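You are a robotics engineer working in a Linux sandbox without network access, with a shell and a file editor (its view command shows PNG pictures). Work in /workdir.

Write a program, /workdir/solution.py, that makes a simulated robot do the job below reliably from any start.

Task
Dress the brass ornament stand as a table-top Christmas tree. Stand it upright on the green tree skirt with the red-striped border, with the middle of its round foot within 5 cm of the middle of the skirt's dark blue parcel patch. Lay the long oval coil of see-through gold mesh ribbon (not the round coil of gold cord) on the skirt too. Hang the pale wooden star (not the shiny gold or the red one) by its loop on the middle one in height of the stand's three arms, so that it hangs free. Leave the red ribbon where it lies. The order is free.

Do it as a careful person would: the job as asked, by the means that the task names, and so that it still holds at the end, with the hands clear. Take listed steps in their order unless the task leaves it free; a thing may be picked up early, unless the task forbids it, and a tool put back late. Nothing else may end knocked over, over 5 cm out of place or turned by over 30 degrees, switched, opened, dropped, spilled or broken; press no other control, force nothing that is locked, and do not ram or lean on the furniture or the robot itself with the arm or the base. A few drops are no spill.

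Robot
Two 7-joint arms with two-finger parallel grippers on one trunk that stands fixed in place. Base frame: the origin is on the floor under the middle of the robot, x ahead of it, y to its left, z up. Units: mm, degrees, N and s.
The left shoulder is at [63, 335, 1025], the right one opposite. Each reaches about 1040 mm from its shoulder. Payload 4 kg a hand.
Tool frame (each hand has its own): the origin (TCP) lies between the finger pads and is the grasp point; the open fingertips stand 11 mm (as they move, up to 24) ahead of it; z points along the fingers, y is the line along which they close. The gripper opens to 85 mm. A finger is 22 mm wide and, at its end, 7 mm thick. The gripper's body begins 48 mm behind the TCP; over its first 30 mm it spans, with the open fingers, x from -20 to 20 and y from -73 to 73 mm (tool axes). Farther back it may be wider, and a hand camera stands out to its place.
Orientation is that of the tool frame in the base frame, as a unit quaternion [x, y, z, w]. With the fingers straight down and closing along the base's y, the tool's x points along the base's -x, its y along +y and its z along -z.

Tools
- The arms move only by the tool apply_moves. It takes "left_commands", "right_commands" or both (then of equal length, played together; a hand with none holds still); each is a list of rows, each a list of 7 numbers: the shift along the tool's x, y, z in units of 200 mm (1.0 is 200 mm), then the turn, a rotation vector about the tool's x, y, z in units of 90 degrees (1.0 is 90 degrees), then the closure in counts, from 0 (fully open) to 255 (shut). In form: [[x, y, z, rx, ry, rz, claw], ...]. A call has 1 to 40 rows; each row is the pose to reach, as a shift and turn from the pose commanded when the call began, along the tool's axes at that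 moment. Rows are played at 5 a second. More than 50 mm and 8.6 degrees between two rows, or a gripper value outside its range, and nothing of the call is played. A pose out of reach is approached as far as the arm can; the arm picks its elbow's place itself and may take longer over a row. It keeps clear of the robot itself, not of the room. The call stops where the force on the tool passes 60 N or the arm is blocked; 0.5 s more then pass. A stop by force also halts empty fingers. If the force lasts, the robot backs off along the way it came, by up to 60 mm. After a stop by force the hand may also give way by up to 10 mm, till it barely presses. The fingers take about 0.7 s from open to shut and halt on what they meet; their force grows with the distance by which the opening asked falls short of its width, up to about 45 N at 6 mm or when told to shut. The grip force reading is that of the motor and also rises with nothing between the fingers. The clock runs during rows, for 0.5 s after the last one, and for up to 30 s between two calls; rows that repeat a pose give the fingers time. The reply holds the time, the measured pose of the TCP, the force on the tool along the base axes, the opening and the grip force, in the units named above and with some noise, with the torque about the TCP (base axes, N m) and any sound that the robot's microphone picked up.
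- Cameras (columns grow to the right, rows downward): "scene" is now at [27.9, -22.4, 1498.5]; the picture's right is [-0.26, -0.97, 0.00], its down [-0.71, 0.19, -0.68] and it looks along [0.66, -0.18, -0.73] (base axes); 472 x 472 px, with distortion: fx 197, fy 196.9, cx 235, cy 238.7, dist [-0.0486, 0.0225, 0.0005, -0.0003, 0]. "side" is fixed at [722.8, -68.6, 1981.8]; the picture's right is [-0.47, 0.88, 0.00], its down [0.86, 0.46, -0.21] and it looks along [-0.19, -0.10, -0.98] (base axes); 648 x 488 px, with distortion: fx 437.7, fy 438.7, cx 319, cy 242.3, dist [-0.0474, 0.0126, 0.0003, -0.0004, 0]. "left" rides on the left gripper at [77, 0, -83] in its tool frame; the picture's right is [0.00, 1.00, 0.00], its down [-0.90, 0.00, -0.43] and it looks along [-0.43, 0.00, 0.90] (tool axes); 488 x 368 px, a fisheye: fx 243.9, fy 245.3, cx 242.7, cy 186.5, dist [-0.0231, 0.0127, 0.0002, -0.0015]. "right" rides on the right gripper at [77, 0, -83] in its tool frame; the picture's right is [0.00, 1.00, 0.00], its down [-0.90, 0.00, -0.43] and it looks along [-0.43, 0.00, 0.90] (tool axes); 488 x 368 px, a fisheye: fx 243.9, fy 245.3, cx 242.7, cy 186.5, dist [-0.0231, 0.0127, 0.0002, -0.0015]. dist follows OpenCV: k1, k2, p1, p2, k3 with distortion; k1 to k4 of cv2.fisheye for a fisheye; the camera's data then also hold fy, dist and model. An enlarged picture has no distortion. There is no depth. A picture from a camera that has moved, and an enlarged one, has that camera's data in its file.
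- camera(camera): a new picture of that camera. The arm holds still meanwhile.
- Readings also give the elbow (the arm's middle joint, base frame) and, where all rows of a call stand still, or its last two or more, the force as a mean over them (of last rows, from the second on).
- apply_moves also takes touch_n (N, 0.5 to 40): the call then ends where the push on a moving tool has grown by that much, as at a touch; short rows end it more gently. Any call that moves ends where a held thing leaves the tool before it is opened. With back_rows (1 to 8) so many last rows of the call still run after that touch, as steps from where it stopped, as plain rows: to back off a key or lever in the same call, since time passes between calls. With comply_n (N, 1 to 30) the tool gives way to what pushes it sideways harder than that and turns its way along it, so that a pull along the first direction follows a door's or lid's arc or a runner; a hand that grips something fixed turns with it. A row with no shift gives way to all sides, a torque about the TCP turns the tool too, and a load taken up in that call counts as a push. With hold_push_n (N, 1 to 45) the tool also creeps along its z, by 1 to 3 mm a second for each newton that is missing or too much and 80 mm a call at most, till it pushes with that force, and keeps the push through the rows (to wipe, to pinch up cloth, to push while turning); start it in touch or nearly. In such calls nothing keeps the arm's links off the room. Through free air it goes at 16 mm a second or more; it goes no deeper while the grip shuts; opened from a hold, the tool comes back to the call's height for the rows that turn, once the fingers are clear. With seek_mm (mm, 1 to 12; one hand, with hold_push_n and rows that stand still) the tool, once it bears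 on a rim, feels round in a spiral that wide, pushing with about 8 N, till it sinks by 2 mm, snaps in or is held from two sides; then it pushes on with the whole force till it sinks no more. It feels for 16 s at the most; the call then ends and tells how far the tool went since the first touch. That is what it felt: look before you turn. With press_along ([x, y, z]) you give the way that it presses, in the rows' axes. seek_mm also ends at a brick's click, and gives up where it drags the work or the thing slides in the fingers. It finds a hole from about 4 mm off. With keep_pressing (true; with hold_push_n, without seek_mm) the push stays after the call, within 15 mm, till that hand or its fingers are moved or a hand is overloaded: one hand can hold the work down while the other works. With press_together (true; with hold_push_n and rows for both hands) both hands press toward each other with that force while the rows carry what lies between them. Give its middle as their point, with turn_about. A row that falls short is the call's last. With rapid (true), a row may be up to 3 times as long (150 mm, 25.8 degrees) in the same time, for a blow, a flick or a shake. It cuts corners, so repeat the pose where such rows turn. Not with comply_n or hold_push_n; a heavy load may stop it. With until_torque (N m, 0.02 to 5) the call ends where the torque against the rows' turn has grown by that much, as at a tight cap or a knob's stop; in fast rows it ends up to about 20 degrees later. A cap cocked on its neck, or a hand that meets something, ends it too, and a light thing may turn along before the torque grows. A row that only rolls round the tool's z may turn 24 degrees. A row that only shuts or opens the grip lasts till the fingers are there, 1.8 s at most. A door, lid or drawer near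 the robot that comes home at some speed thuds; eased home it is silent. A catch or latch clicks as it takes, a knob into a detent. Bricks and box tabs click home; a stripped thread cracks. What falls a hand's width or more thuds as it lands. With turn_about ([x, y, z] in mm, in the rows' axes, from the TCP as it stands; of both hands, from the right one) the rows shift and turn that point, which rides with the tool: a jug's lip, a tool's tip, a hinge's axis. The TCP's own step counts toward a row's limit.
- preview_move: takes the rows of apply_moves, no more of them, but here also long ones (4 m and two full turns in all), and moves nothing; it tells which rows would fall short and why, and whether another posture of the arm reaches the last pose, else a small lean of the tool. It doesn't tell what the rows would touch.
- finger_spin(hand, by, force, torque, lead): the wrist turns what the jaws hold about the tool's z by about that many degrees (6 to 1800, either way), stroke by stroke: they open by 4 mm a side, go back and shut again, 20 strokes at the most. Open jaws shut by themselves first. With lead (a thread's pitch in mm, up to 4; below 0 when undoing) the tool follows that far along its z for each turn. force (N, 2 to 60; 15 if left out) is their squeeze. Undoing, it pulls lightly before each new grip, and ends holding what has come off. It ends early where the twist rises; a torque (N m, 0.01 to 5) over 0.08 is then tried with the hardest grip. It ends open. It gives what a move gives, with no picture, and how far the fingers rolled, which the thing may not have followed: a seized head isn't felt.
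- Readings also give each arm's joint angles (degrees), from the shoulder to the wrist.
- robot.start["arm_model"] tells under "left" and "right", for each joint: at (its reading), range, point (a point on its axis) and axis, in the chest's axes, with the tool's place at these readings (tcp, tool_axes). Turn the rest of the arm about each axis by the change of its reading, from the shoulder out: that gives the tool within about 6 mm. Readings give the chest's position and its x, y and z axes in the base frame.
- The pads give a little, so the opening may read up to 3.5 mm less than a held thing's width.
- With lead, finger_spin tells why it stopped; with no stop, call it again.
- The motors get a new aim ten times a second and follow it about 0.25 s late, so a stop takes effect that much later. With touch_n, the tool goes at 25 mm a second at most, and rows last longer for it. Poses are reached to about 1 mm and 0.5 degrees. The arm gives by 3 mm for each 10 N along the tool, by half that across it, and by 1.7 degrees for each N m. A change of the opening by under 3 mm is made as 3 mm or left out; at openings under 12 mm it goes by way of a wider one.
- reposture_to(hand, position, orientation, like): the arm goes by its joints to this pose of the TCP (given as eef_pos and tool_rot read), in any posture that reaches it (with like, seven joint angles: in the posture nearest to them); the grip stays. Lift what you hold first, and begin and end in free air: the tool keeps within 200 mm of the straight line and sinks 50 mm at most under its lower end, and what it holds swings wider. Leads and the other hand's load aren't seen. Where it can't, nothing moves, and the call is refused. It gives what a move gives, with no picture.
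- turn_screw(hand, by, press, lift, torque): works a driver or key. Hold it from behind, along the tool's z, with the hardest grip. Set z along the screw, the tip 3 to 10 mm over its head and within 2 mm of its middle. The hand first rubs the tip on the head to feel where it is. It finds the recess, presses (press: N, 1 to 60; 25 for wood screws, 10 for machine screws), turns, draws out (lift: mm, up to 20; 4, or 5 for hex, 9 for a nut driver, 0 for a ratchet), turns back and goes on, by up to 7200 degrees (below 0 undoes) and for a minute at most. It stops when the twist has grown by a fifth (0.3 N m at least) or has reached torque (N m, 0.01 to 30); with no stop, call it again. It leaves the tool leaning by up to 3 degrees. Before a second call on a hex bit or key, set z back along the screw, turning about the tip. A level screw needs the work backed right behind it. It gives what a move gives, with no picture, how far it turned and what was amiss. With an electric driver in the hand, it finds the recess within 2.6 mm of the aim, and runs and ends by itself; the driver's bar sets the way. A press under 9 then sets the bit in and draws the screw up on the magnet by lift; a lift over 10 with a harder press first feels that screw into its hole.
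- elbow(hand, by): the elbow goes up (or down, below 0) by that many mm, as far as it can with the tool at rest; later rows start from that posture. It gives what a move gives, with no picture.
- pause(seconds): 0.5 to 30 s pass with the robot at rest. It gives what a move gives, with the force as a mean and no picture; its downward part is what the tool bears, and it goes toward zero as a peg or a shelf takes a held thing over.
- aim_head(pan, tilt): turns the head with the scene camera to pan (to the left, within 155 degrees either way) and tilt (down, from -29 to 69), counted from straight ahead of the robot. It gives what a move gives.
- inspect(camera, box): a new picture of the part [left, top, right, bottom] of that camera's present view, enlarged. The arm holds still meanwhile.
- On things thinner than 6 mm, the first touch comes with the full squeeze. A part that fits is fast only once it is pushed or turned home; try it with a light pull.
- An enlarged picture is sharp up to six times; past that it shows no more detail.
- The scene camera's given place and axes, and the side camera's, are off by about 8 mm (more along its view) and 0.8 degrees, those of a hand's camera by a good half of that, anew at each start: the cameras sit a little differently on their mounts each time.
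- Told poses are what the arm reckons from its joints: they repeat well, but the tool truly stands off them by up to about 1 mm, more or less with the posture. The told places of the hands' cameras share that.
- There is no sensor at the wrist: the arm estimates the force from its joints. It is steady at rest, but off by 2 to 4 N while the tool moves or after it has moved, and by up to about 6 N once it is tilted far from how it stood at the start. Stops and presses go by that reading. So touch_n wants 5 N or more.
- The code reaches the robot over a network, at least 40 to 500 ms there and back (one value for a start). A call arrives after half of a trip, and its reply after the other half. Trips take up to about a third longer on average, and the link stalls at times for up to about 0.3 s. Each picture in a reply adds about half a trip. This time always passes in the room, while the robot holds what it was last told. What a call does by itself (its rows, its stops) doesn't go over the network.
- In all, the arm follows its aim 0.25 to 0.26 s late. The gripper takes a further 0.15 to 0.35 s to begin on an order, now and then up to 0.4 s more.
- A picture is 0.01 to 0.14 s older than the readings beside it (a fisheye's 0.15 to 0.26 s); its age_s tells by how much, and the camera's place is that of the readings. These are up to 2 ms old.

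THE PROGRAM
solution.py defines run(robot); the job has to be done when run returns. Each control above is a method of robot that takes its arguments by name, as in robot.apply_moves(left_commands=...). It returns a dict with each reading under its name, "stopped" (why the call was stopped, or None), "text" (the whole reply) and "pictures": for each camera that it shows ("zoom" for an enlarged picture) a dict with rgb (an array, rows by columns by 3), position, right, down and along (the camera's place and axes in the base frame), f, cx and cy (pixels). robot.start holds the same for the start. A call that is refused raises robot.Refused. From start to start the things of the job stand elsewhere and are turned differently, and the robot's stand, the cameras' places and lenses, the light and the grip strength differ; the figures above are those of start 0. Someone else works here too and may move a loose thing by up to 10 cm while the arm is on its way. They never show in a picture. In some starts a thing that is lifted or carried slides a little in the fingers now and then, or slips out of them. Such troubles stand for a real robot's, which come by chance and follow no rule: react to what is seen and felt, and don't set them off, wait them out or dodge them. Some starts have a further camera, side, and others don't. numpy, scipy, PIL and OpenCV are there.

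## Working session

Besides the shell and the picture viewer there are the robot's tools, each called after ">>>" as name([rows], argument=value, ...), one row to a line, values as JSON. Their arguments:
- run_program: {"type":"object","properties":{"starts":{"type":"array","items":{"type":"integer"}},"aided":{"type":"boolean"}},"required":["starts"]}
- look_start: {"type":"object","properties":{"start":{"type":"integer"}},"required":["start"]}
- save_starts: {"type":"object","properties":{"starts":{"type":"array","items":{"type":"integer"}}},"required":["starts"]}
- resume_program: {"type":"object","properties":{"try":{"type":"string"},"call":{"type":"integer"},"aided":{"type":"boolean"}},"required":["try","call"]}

Start 0 reads:
t: 0.0
left_eef_pos: [368.3, 76.3, 1167.9]
left_tool_rot: [0.001, 1.0, 0.0, 0.0]
left_contact_force: [0.0, 0.0, 0.0]
left_ft_torque: [0.0, 0.0, 0.0]
left_opening: 85.1
left_grip_force: 0.0
left_joint angles: [31.0, 12.5, -11.2, 70.2, 2.4, 97.5, 138.4]
left_elbow: [139.9, 289.1, 1436.1]
right_eef_pos: [319.7, -197.9, 1211.5]
right_tool_rot: [0.001, 1.0, 0.0, 0.0]
right_contact_force: [0.0, 0.0, 0.0]
right_ft_torque: [0.0, 0.0, 0.0]
right_opening: 85.1
right_grip_force: 0.1
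right_joint angles: [64.4, -3.4, 34.9, 78.8, 2.0, 104.0, 150.8]
right_elbow: [57.0, -352.1, 1445.0]
chest position: [0.0, 0.1, 1025.0]
chest axes: [[1.0, -0.0004, 0.0], [0.0004, 1.0, 0.0], [0.0, 0.0, 1.0]]
head pan, tilt: [-14.9, 46.9]
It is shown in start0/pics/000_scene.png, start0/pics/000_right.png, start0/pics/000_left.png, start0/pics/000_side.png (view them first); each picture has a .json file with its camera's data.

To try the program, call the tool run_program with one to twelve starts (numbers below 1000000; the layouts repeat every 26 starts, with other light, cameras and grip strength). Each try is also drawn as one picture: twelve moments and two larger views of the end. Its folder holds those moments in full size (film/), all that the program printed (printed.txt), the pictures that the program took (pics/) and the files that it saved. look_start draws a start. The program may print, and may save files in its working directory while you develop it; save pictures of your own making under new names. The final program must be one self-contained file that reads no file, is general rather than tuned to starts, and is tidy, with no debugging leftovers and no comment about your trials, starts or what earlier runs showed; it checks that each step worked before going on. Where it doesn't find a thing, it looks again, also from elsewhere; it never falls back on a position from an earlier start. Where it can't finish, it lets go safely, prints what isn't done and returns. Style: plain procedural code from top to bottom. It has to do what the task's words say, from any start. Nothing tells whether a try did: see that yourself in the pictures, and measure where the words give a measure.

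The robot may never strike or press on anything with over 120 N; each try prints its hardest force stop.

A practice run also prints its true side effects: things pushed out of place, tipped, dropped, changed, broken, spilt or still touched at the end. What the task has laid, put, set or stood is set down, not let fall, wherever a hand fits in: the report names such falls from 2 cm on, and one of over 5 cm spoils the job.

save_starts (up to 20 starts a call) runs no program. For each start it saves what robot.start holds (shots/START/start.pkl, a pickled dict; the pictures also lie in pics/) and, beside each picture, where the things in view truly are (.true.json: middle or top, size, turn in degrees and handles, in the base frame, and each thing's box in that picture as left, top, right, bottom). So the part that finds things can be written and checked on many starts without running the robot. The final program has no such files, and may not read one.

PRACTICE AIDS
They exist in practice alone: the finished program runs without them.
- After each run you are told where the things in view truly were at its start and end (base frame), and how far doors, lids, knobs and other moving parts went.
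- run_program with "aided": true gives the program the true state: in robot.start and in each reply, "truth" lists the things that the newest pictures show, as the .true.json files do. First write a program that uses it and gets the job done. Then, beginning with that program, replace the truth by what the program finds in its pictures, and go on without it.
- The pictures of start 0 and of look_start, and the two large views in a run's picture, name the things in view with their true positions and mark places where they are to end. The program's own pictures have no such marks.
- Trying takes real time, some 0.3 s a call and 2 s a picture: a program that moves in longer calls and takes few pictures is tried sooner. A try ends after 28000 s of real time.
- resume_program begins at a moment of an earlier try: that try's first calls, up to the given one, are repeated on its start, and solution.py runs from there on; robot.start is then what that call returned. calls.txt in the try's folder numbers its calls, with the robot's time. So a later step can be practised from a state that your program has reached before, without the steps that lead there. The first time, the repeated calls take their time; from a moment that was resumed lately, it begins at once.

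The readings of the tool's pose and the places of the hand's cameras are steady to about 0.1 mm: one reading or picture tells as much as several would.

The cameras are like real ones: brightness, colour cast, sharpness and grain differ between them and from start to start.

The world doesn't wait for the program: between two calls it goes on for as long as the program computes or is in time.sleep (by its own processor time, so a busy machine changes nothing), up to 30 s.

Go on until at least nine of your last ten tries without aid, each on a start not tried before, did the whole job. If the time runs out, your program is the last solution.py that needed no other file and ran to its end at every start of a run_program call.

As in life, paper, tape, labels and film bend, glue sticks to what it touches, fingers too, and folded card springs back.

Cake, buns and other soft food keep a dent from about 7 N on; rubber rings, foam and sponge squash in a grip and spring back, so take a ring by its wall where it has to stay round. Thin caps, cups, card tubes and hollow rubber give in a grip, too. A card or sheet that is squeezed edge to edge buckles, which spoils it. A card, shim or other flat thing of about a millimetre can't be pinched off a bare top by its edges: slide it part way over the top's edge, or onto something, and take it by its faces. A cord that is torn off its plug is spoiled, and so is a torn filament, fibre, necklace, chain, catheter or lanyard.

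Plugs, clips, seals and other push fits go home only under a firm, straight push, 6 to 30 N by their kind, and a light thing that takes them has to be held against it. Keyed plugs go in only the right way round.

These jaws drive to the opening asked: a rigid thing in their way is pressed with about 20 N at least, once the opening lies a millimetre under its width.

```bash
cd /workdir; ls -laR . | head -50; for f in start0/pics/*.json; do echo $f; cat $f; echo; done; nproc; free -g; python3 -V
```

```text
.:
total 16
drwxr-xr-x  4 agent agent 4096 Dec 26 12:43 .
drwxr-xr-x 22 root  root  4096 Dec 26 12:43 ..
drwxr-xr-x  2 agent agent 4096 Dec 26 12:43 pics
drwxr-xr-x  3 agent agent 4096 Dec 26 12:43 start0

./pics:
total 8
drwxr-xr-x 2 agent agent 4096 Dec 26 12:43 .
drwxr-xr-x 4 agent agent 4096 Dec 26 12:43 ..

./start0:
total 12
drwxr-xr-x 3 agent agent 4096 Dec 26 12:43 .
drwxr-xr-x 4 agent agent 4096 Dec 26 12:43 ..
drwxr-xr-x 2 agent agent 4096 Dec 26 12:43 pics

./start0/pics:
total 1380
drwxr-xr-x 2 agent agent   4096 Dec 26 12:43 .
drwxr-xr-x 3 agent agent   4096 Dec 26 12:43 ..
-rw-r--r-- 1 agent agent    270 Jan  1  1970 000_left.json
-rw-r--r-- 1 agent agent 267297 Jan  1  1970 000_left.png
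-rw-r--r-- 1 agent agent    271 Jan  1  1970 000_right.json
-rw-r--r-- 1 agent agent 262783 Jan  1  1970 000_right.png
-rw-r--r-- 1 agent agent    275 Jan  1  1970 000_scene.json
-rw-r--r-- 1 agent agent 375277 Jan  1  1970 000_scene.png
-rw-r--r-- 1 agent agent    272 Jan  1  1970 000_side.json
-rw-r--r-- 1 agent agent 474727 Jan  1  1970 000_side.png
start0/pics/000_left.json
{"position": [291.7, 76.1, 1250.7], "right": [0.001, 1.0, -0.0019], "down": [0.9027, -0.0001, 0.4303], "along": [0.4303, -0.0021, -0.9027], "f": 243.9, "cx": 242.7, "cy": 186.5, "fy": 245.3, "dist": [-0.0231, 0.0127, 0.0002, -0.0015], "model": "fisheye", "age_s": 0.208}
start0/pics/000_right.json
{"position": [243.8, -199.3, 1294.6], "right": [0.0014, 1.0, -0.0018], "down": [0.903, -0.0006, 0.4297], "along": [0.4297, -0.0022, -0.903], "f": 243.9, "cx": 242.7, "cy": 186.5, "fy": 245.3, "dist": [-0.0231, 0.0127, 0.0002, -0.0015], "model": "fisheye", "age_s": 0.214}
start0/pics/000_scene.json
{"position": [27.9, -22.4, 1498.5], "right": [-0.2578, -0.9662, 0.0], "down": [-0.7059, 0.1884, -0.6828], "along": [0.6597, -0.1761, -0.7306], "f": 197.0, "cx": 235.0, "cy": 238.7, "fy": 196.9, "dist": [-0.0486, 0.0225, 0.0005, -0.0003, 0], "model": "radial", "age_s": 0.038}
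start0/pics/000_side.json
{"position": [722.8, -68.6, 1981.8], "right": [-0.4693, 0.883, 0.0], "down": [0.863, 0.4587, -0.2118], "along": [-0.187, -0.0994, -0.9773], "f": 437.7, "cx": 319.0, "cy": 242.3, "fy": 438.7, "dist": [-0.0474, 0.0126, 0.0003, -0.0004, 0], "model": "radial", "age_s": 0.026}
2
               total        used        free      shared  buff/cache   available
Mem:               3           0           3           0           0           3
Swap:              0           0           0
Python 3.13.15
```

View /workdir/start0/pics/000_scene.png

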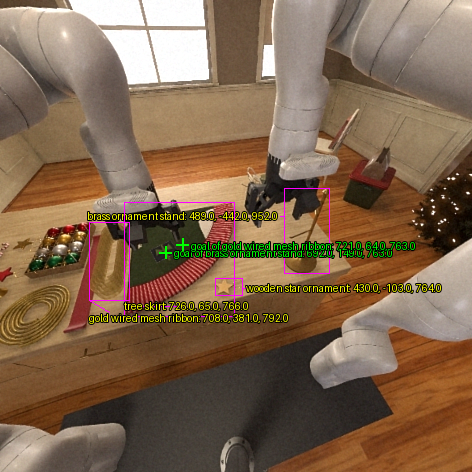

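View /workdir/start0/pics/000_right.png

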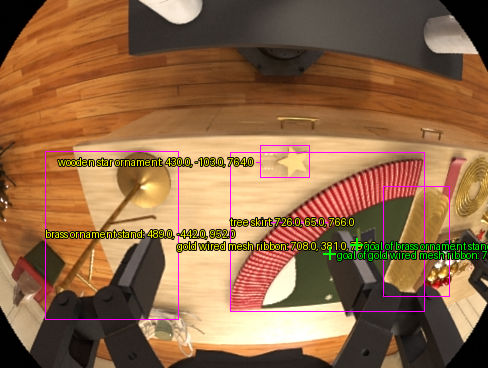

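View /workdir/start0/pics/000_left.png

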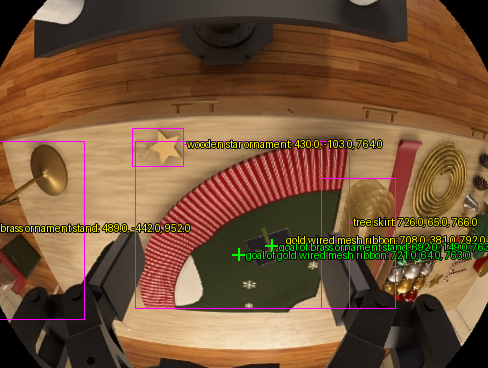

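View /workdir/start0/pics/000_side.png

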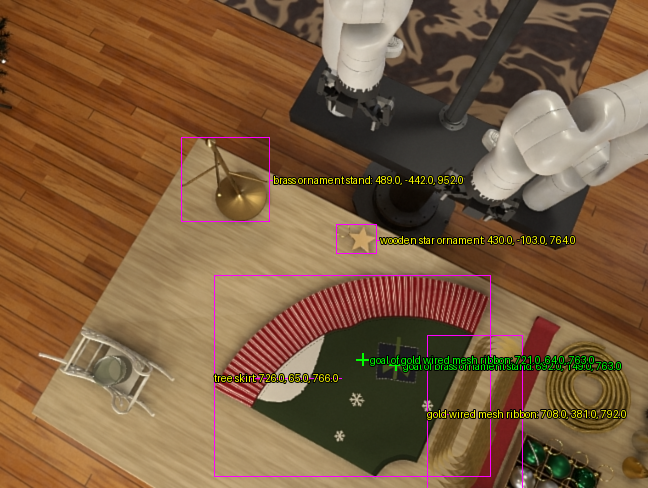

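>>> save_starts(starts=[0,1,2,3,4,5,6,7,8,9,10,11,12])

```text
shots/0: start.pkl, pics/000_scene.true.json, pics/000_right.true.json, pics/000_left.true.json, pics/000_side.true.json
shots/1: start.pkl, pics/000_scene.true.json, pics/000_right.true.json, pics/000_left.true.json, pics/000_side.true.json
shots/2: start.pkl, pics/000_scene.true.json, pics/000_right.true.json, pics/000_left.true.json, pics/000_side.true.json
shots/3: start.pkl, pics/000_scene.true.json, pics/000_right.true.json, pics/000_left.true.json, pics/000_side.true.json
shots/4: start.pkl, pics/000_scene.true.json, pics/000_right.true.json, pics/000_left.true.json, pics/000_side.true.json
shots/5: start.pkl, pics/000_scene.true.json, pics/000_right.true.json, pics/000_left.true.json, pics/000_side.true.json
shots/6: start.pkl, pics/000_scene.true.json, pics/000_right.true.json, pics/000_left.true.json, pics/000_side.true.json
shots/7: start.pkl, pics/000_scene.true.json, pics/000_right.true.json, pics/000_left.true.json, pics/000_side.true.json
shots/8: start.pkl, pics/000_scene.true.json, pics/000_right.true.json, pics/000_left.true.json, pics/000_side.true.json
shots/9: start.pkl, pics/000_scene.true.json, pics/000_right.true.json, pics/000_left.true.json, pics/000_side.true.json
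shots/10: start.pkl, pics/000_scene.true.json, pics/000_right.true.json, pics/000_left.true.json, pics/000_side.true.json
shots/11: start.pkl, pics/000_scene.true.json, pics/000_right.true.json, pics/000_left.true.json, pics/000_side.true.json
shots/12: start.pkl, pics/000_scene.true.json, pics/000_right.true.json, pics/000_left.true.json, pics/000_side.true.json
```

```bash
cd /workdir; ls shots/0/pics; for f in shots/0/pics/*.true.json; do echo $f; cat $f; echo; done; python3 -c "
import pickle
s=pickle.load(open('shots/0/start.pkl','rb'))
for k,v in s.items():
    if k=='pictures':
        for c,p in v.items(): print(c,{a:(b.shape if hasattr(b,'shape') and a=='rgb' else b) for a,b in p.items()})
    else: print(k,repr(v))
"; pip list 2>/dev/null
```

```text
000_left.json
000_left.png
000_left.true.json
000_right.json
000_right.png
000_right.true.json
000_scene.json
000_scene.png
000_scene.true.json
000_side.json
000_side.png
000_side.true.json
shots/0/pics/000_left.true.json
{"time_s": 0.0, "things": [{"name": "brass ornament stand", "centre": [489.0, -442.0, 952.0], "size": [185.0, 201.0, 385.0], "yaw": -144.0, "tilt": 0, "foot_top_z": [760.0, 1145.0], "box": [-29, 141, 84, 319]}, {"name": "tree skirt", "centre": [726.0, 65.0, 766.0], "corners": [[579.0, -86.0, 762.0], [974.0, -250.0, 763.0], [895.0, 309.0, 762.0], [415.0, 310.0, 762.0]], "top_z": 776.0, "own_corners": [[579.0, -86.0, 771.0], [580.0, -86.0, 776.0], [579.0, -86.0, 762.0], [579.0, -86.0, 767.0]], "lies_open": 0.26, "box": [135, 141, 349, 308]}, {"name": "gold wired mesh ribbon", "centre": [708.0, 381.0, 792.0], "corners": [[511.0, 349.0, 760.0], [893.0, 347.0, 760.0], [889.0, 428.0, 760.0], [515.0, 416.0, 760.0]], "top_z": 823.0, "own_corners": [[570.0, 375.0, 760.0], [570.0, 375.0, 823.0], [731.0, 442.0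, 823.0], [731.0, 442.0, 760.0]], "lies_open": 0.14, "box": [321, 178, 395, 308]}, {"name": "wooden star ornament", "centre": [430.0, -103.0, 764.0], "size": [80.0, 8.0, 114.0], "yaw": 180.0, "tilt": 90, "foot_top_z": [760.0, 768.0], "box": [132, 128, 183, 166]}, {"name": "middle arm of the stand", "top": [536.0, -486.0, 1022.0], "size": [6.0, 60.0], "yaw": 61.0}]}
shots/0/pics/000_right.true.json
{"time_s": 0.0, "things": [{"name": "brass ornament stand", "centre": [489.0, -442.0, 952.0], "size": [185.0, 201.0, 385.0], "yaw": -144.0, "tilt": 0, "foot_top_z": [760.0, 1145.0], "box": [45, 151, 178, 319]}, {"name": "tree skirt", "centre": [726.0, 65.0, 766.0], "corners": [[579.0, -86.0, 762.0], [974.0, -250.0, 763.0], [895.0, 309.0, 762.0], [415.0, 310.0, 762.0]], "top_z": 776.0, "own_corners": [[579.0, -86.0, 771.0], [580.0, -86.0, 776.0], [579.0, -86.0, 762.0], [579.0, -86.0, 767.0]], "lies_open": 0.26, "box": [230, 152, 424, 311]}, {"name": "gold wired mesh ribbon", "centre": [708.0, 381.0, 792.0], "corners": [[511.0, 349.0, 760.0], [893.0, 347.0, 760.0], [889.0, 428.0, 760.0], [515.0, 416.0, 760.0]], "top_z": 823.0, "own_corners": [[570.0, 375.0, 760.0], [570.0, 375.0, 823.0], [731.0, 442.0, 823.0], [731.0, 442.0, 760.0]], "lies_open": 0.14, "box": [383, 186, 449, 296]}, {"name": "wooden star ornament", "centre": [430.0, -103.0, 764.0], "size": [80.0, 8.0, 114.0], "yaw": 180.0, "tilt": 90, "foot_top_z": [760.0, 768.0], "box": [260, 145, 309, 177]}, {"name": "middle arm of the stand", "top": [536.0, -486.0, 1022.0], "size": [6.0, 60.0], "yaw": 61.0}]}
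shots/0/pics/000_scene.true.json
{"time_s": 0.0, "things": [{"name": "brass ornament stand", "centre": [489.0, -442.0, 952.0], "size": [185.0, 201.0, 385.0], "yaw": -144.0, "tilt": 0, "foot_top_z": [760.0, 1145.0], "box": [284, 188, 329, 273]}, {"name": "tree skirt", "centre": [726.0, 65.0, 766.0], "corners": [[579.0, -86.0, 762.0], [974.0, -250.0, 763.0], [895.0, 309.0, 762.0], [415.0, 310.0, 762.0]], "top_z": 776.0, "own_corners": [[579.0, -86.0, 771.0], [580.0, -86.0, 776.0], [579.0, -86.0, 762.0], [579.0, -86.0, 767.0]], "lies_open": 0.26, "box": [124, 202, 234, 316]}, {"name": "gold wired mesh ribbon", "centre": [708.0, 381.0, 792.0], "corners": [[511.0, 349.0, 760.0], [893.0, 347.0, 760.0], [889.0, 428.0, 760.0], [515.0, 416.0, 760.0]], "top_z": 823.0, "own_corners": [[570.0, 375.0, 760.0], [570.0, 375.0, 823.0], [731.0, 442.0, 823.0], [731.0, 442.0, 760.0]], "lies_open": 0.14, "box": [89, 222, 129, 300]}, {"name": "wooden star ornament", "centre": [430.0, -103.0, 764.0], "size": [80.0, 8.0, 114.0], "yaw": 180.0, "tilt": 90, "foot_top_z": [760.0, 768.0], "box": [215, 278, 242, 295]}, {"name": "middle arm of the stand", "top": [536.0, -486.0, 1022.0], "size": [6.0, 60.0], "yaw": 61.0}]}
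shots/0/pics/000_side.true.json
{"time_s": 0.0, "things": [{"name": "brass ornament stand", "centre": [489.0, -442.0, 952.0], "size": [185.0, 201.0, 385.0], "yaw": -144.0, "tilt": 0, "foot_top_z": [760.0, 1145.0], "box": [181, 137, 269, 221]}, {"name": "tree skirt", "centre": [726.0, 65.0, 766.0], "corners": [[579.0, -86.0, 762.0], [974.0, -250.0, 763.0], [895.0, 309.0, 762.0], [415.0, 310.0, 762.0]], "top_z": 776.0, "own_corners": [[579.0, -86.0, 771.0], [580.0, -86.0, 776.0], [579.0, -86.0, 762.0], [579.0, -86.0, 767.0]], "lies_open": 0.26, "box": [214, 275, 490, 476]}, {"name": "gold wired mesh ribbon", "centre": [708.0, 381.0, 792.0], "corners": [[511.0, 349.0, 760.0], [893.0, 347.0, 760.0], [889.0, 428.0, 760.0], [515.0, 416.0, 760.0]], "top_z": 823.0, "own_corners": [[570.0, 375.0, 760.0], [570.0, 375.0, 823.0], [731.0, 442.0, 823.0], [731.0, 442.0, 760.0]], "lies_open": 0.14, "box": [427, 335, 522, 492]}, {"name": "wooden star ornament", "centre": [430.0, -103.0, 764.0], "size": [80.0, 8.0, 114.0], "yaw": 180.0, "tilt": 90, "foot_top_z": [760.0, 768.0], "box": [336, 224, 376, 253]}, {"name": "middle arm of the stand", "top": [536.0, -486.0, 1022.0], "size": [6.0, 60.0], "yaw": 61.0}]}
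stopped None
text 't: 0.0\nleft_eef_pos: [368.3, 76.3, 1167.9]\nleft_tool_rot: [0.001, 1.0, 0.0, 0.0]\nleft_contact_force: [0.0, 0.0, 0.0]\nleft_ft_torque: [0.0, 0.0, 0.0]\nleft_opening: 85.1\nleft_grip_force: 0.0\nleft_joint angles: [31.0, 12.5, -11.2, 70.2, 2.4, 97.5, 138.4]\nleft_elbow: [139.9, 289.1, 1436.1]\nright_eef_pos: [319.7, -197.9, 1211.5]\nright_tool_rot: [0.001, 1.0, 0.0, 0.0]\nright_contact_force: [0.0, 0.0, 0.0]\nright_ft_torque: [0.0, 0.0, 0.0]\nright_opening: 85.1\nright_grip_force: 0.1\nright_joint angles: [64.4, -3.4, 34.9, 78.8, 2.0, 104.0, 150.8]\nright_elbow: [57.0, -352.1, 1445.0]\nchest position: [0.0, 0.1, 1025.0]\nchest axes: [[1.0, -0.0004, 0.0], [0.0004, 1.0, 0.0], [0.0, 0.0, 1.0]]\nhead pan, tilt: [-14.9, 46.9]'
t 0.0
left_eef_pos [368.3, 76.3, 1167.9]
left_tool_rot [0.001, 1.0, 0.0, 0.0]
left_contact_force [0.0, 0.0, 0.0]
left_ft_torque [0.0, 0.0, 0.0]
left_opening 85.1
left_grip_force 0.0
left_joint angles [31.0, 12.5, -11.2, 70.2, 2.4, 97.5, 138.4]
left_elbow [139.9, 289.1, 1436.1]
right_eef_pos [319.7, -197.9, 1211.5]
right_tool_rot [0.001, 1.0, 0.0, 0.0]
right_contact_force [0.0, 0.0, 0.0]
right_ft_torque [0.0, 0.0, 0.0]
right_opening 85.1
right_grip_force 0.1
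right_joint angles [64.4, -3.4, 34.9, 78.8, 2.0, 104.0, 150.8]
right_elbow [57.0, -352.1, 1445.0]
chest position [0.0, 0.1, 1025.0]
chest axes [[1.0, -0.0004, 0.0], [0.0004, 1.0, 0.0], [0.0, 0.0, 1.0]]
head pan, tilt [-14.9, 46.9]
scene {'position': array([  27.9,  -22.4, 1498.5]), 'right': array([-0.2578, -0.9662,  0.    ]), 'down': array([-0.7059,  0.1884, -0.6828]), 'along': array([ 0.6597, -0.1761, -0.7306]), 'f': 197.0, 'cx': 235.0, 'cy': 238.7, 'fy': 196.9, 'dist': array([-0.0486,  0.0225,  0.0005, -0.0003,  0.    ]), 'model': 'radial', 'age_s': 0.038, 'rgb': (472, 472, 3)}
right {'position': array([ 243.8, -199.3, 1294.6]), 'right': array([ 0.0014,  1.    , -0.0018]), 'down': array([ 9.030e-01, -6.000e-04,  4.297e-01]), 'along': array([ 0.4297, -0.0022, -0.903 ]), 'f': 243.9, 'cx': 242.7, 'cy': 186.5, 'fy': 245.3, 'dist': array([-0.0231,  0.0127,  0.0002, -0.0015]), 'model': 'fisheye', 'age_s': 0.214, 'rgb': (368, 488, 3)}
left {'position': array([ 291.7,   76.1, 1250.7]), 'right': array([ 0.001 ,  1.    , -0.0019]), 'down': array([ 9.027e-01, -1.000e-04,  4.303e-01]), 'along': array([ 0.4303, -0.0021, -0.9027]), 'f': 243.9, 'cx': 242.7, 'cy': 186.5, 'fy': 245.3, 'dist': array([-0.0231,  0.0127,  0.0002, -0.0015]), 'model': 'fisheye', 'age_s': 0.208, 'rgb': (368, 488, 3)}
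side {'position': array([ 722.8,  -68.6, 1981.8]), 'right': array([-0.4693,  0.883 ,  0.    ]), 'down': array([ 0.863 ,  0.4587, -0.2118]), 'along': array([-0.187 , -0.0994, -0.9773]), 'f': 437.7, 'cx': 319.0, 'cy': 242.3, 'fy': 438.7, 'dist': array([-0.0474,  0.0126,  0.0003, -0.0004,  0.    ]), 'model': 'radial', 'age_s': 0.026, 'rgb': (488, 648, 3)}
arm_model {'left': {'at': [30.97, 12.48, -11.22, 70.24, 2.42, 97.51, 138.44], 'range': [[-175.0, 175.0], [-126.0, 126.0], [-175.0, 175.0], [2.0, 145.0], [-175.0, 175.0], [-117.0, 117.0], [-175.0, 175.0]], 'point': [[60.0, 330.0, -128.4], [62.8, 334.6, 0.0], [105.0, 316.7, 205.4], [139.7, 288.6, 411.1], [290.0, 146.6, 438.6], [368.4, 76.7, 452.4], [368.2, 76.6, 285.0]], 'axis': [[0.0, 0.0, -1.0], [0.5146, 0.8574, 0.0], [0.1852, -0.1112, 0.9764], [0.6676, 0.7433, -0.042], [0.7413, -0.6584, 0.1307], [0.6641, 0.7477, -0.0002], [-0.0001, -0.0002, -1.0]], 'slides': [False, False, False, False, False, False, False], 'tcp': [368.2, 76.5, 142.9], 'tool_axes': [[-1.0, 0.0009, 0.0001], [0.0009, 1.0, -0.0002], [-0.0001, -0.0002, -1.0]]}, 'right': {'at': [64.42, -3.35, 34.92, 78.79, 1.95, 103.99, 150.84], 'range': [[-175.0, 175.0], [-126.0, 126.0], [-175.0, 175.0], [2.0, 145.0], [-175.0, 175.0], [-117.0, 117.0], [-175.0, 175.0]], 'point': [[60.0, -330.0, -128.4], [64.8, -332.3, 0.0], [65.3, -346.2, 210.0], [56.8, -351.7, 420.3], [230.5, -247.9, 470.7], [320.2, -197.8, 496.3], [320.0, -197.6, 328.8]], 'axis': [[0.0, 0.0, 1.0], [-0.902, 0.4317, 0.0], [0.0252, 0.0527, -0.9983], [-0.493, 0.8694, 0.0335], [-0.8482, -0.4716, -0.2411], [-0.4861, 0.8739, 0.0004], [0.0008, 0.0, 1.0]], 'slides': [False, False, False, False, False, False, False], 'tcp': [319.9, -197.6, 186.8], 'tool_axes': [[-1.0, 0.0013, 0.0008], [0.0013, 1.0, 0.0], [-0.0008, 0.0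, -1.0]]}}
```

>>> save_starts(starts=[13,14,15,16,17,18,19,20,21,22,23,24,25])

```text
shots/13: start.pkl, pics/000_scene.true.json, pics/000_right.true.json, pics/000_left.true.json, pics/000_side.true.json
shots/14: start.pkl, pics/000_scene.true.json, pics/000_right.true.json, pics/000_left.true.json, pics/000_side.true.json
shots/15: start.pkl, pics/000_scene.true.json, pics/000_right.true.json, pics/000_left.true.json, pics/000_side.true.json
shots/16: start.pkl, pics/000_scene.true.json, pics/000_right.true.json, pics/000_left.true.json, pics/000_side.true.json
shots/17: start.pkl, pics/000_scene.true.json, pics/000_right.true.json, pics/000_left.true.json, pics/000_side.true.json
shots/18: start.pkl, pics/000_scene.true.json, pics/000_right.true.json, pics/000_left.true.json, pics/000_side.true.json
shots/19: start.pkl, pics/000_scene.true.json, pics/000_right.true.json, pics/000_left.true.json, pics/000_side.true.json
shots/20: start.pkl, pics/000_scene.true.json, pics/000_right.true.json, pics/000_left.true.json, pics/000_side.true.json
shots/21: start.pkl, pics/000_scene.true.json, pics/000_right.true.json, pics/000_left.true.json, pics/000_side.true.json
shots/22: start.pkl, pics/000_scene.true.json, pics/000_right.true.json, pics/000_left.true.json, pics/000_side.true.json
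shots/23: start.pkl, pics/000_scene.true.json, pics/000_right.true.json, pics/000_left.true.json, pics/000_side.true.json
shots/24: start.pkl, pics/000_scene.true.json, pics/000_right.true.json, pics/000_left.true.json, pics/000_side.true.json
shots/25: start.pkl, pics/000_scene.true.json, pics/000_right.true.json, pics/000_left.true.json, pics/000_side.true.json
```

```bash
cd /workdir; python3 -c "
import numpy, scipy, cv2, PIL
print(numpy.__version__, scipy.__version__, cv2.__version__, PIL.__version__)
"; python3 -c "import torch" ; python3 -c "import sklearn"; python3 -c "import matplotlib"; which gcc g++ cc; python3 -c "import mujoco"
```

```text
2.3.5 1.16.1 4.12.0 12.3.0Traceback (most recent call last):
  File "<string>", line 1, in <module>
    import torch
ModuleNotFoundError: No module named 'torch'
Traceback (most recent call last):
  File "<string>", line 1, in <module>
    import sklearn
ModuleNotFoundError: No module named 'sklearn'
Traceback (most recent call last):
  File "<string>", line 1, in <module>
    import matplotlib
ModuleNotFoundError: No module named 'matplotlib'
which: no gcc in (/usr/local/sbin:/usr/local/bin:/usr/sbin:/usr/bin:/sbin:/bin)
which: no g++ in (/usr/local/sbin:/usr/local/bin:/usr/sbin:/usr/bin:/sbin:/bin)
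which: no cc in (/usr/local/sbin:/usr/local/bin:/usr/sbin:/usr/bin:/sbin:/bin)
```

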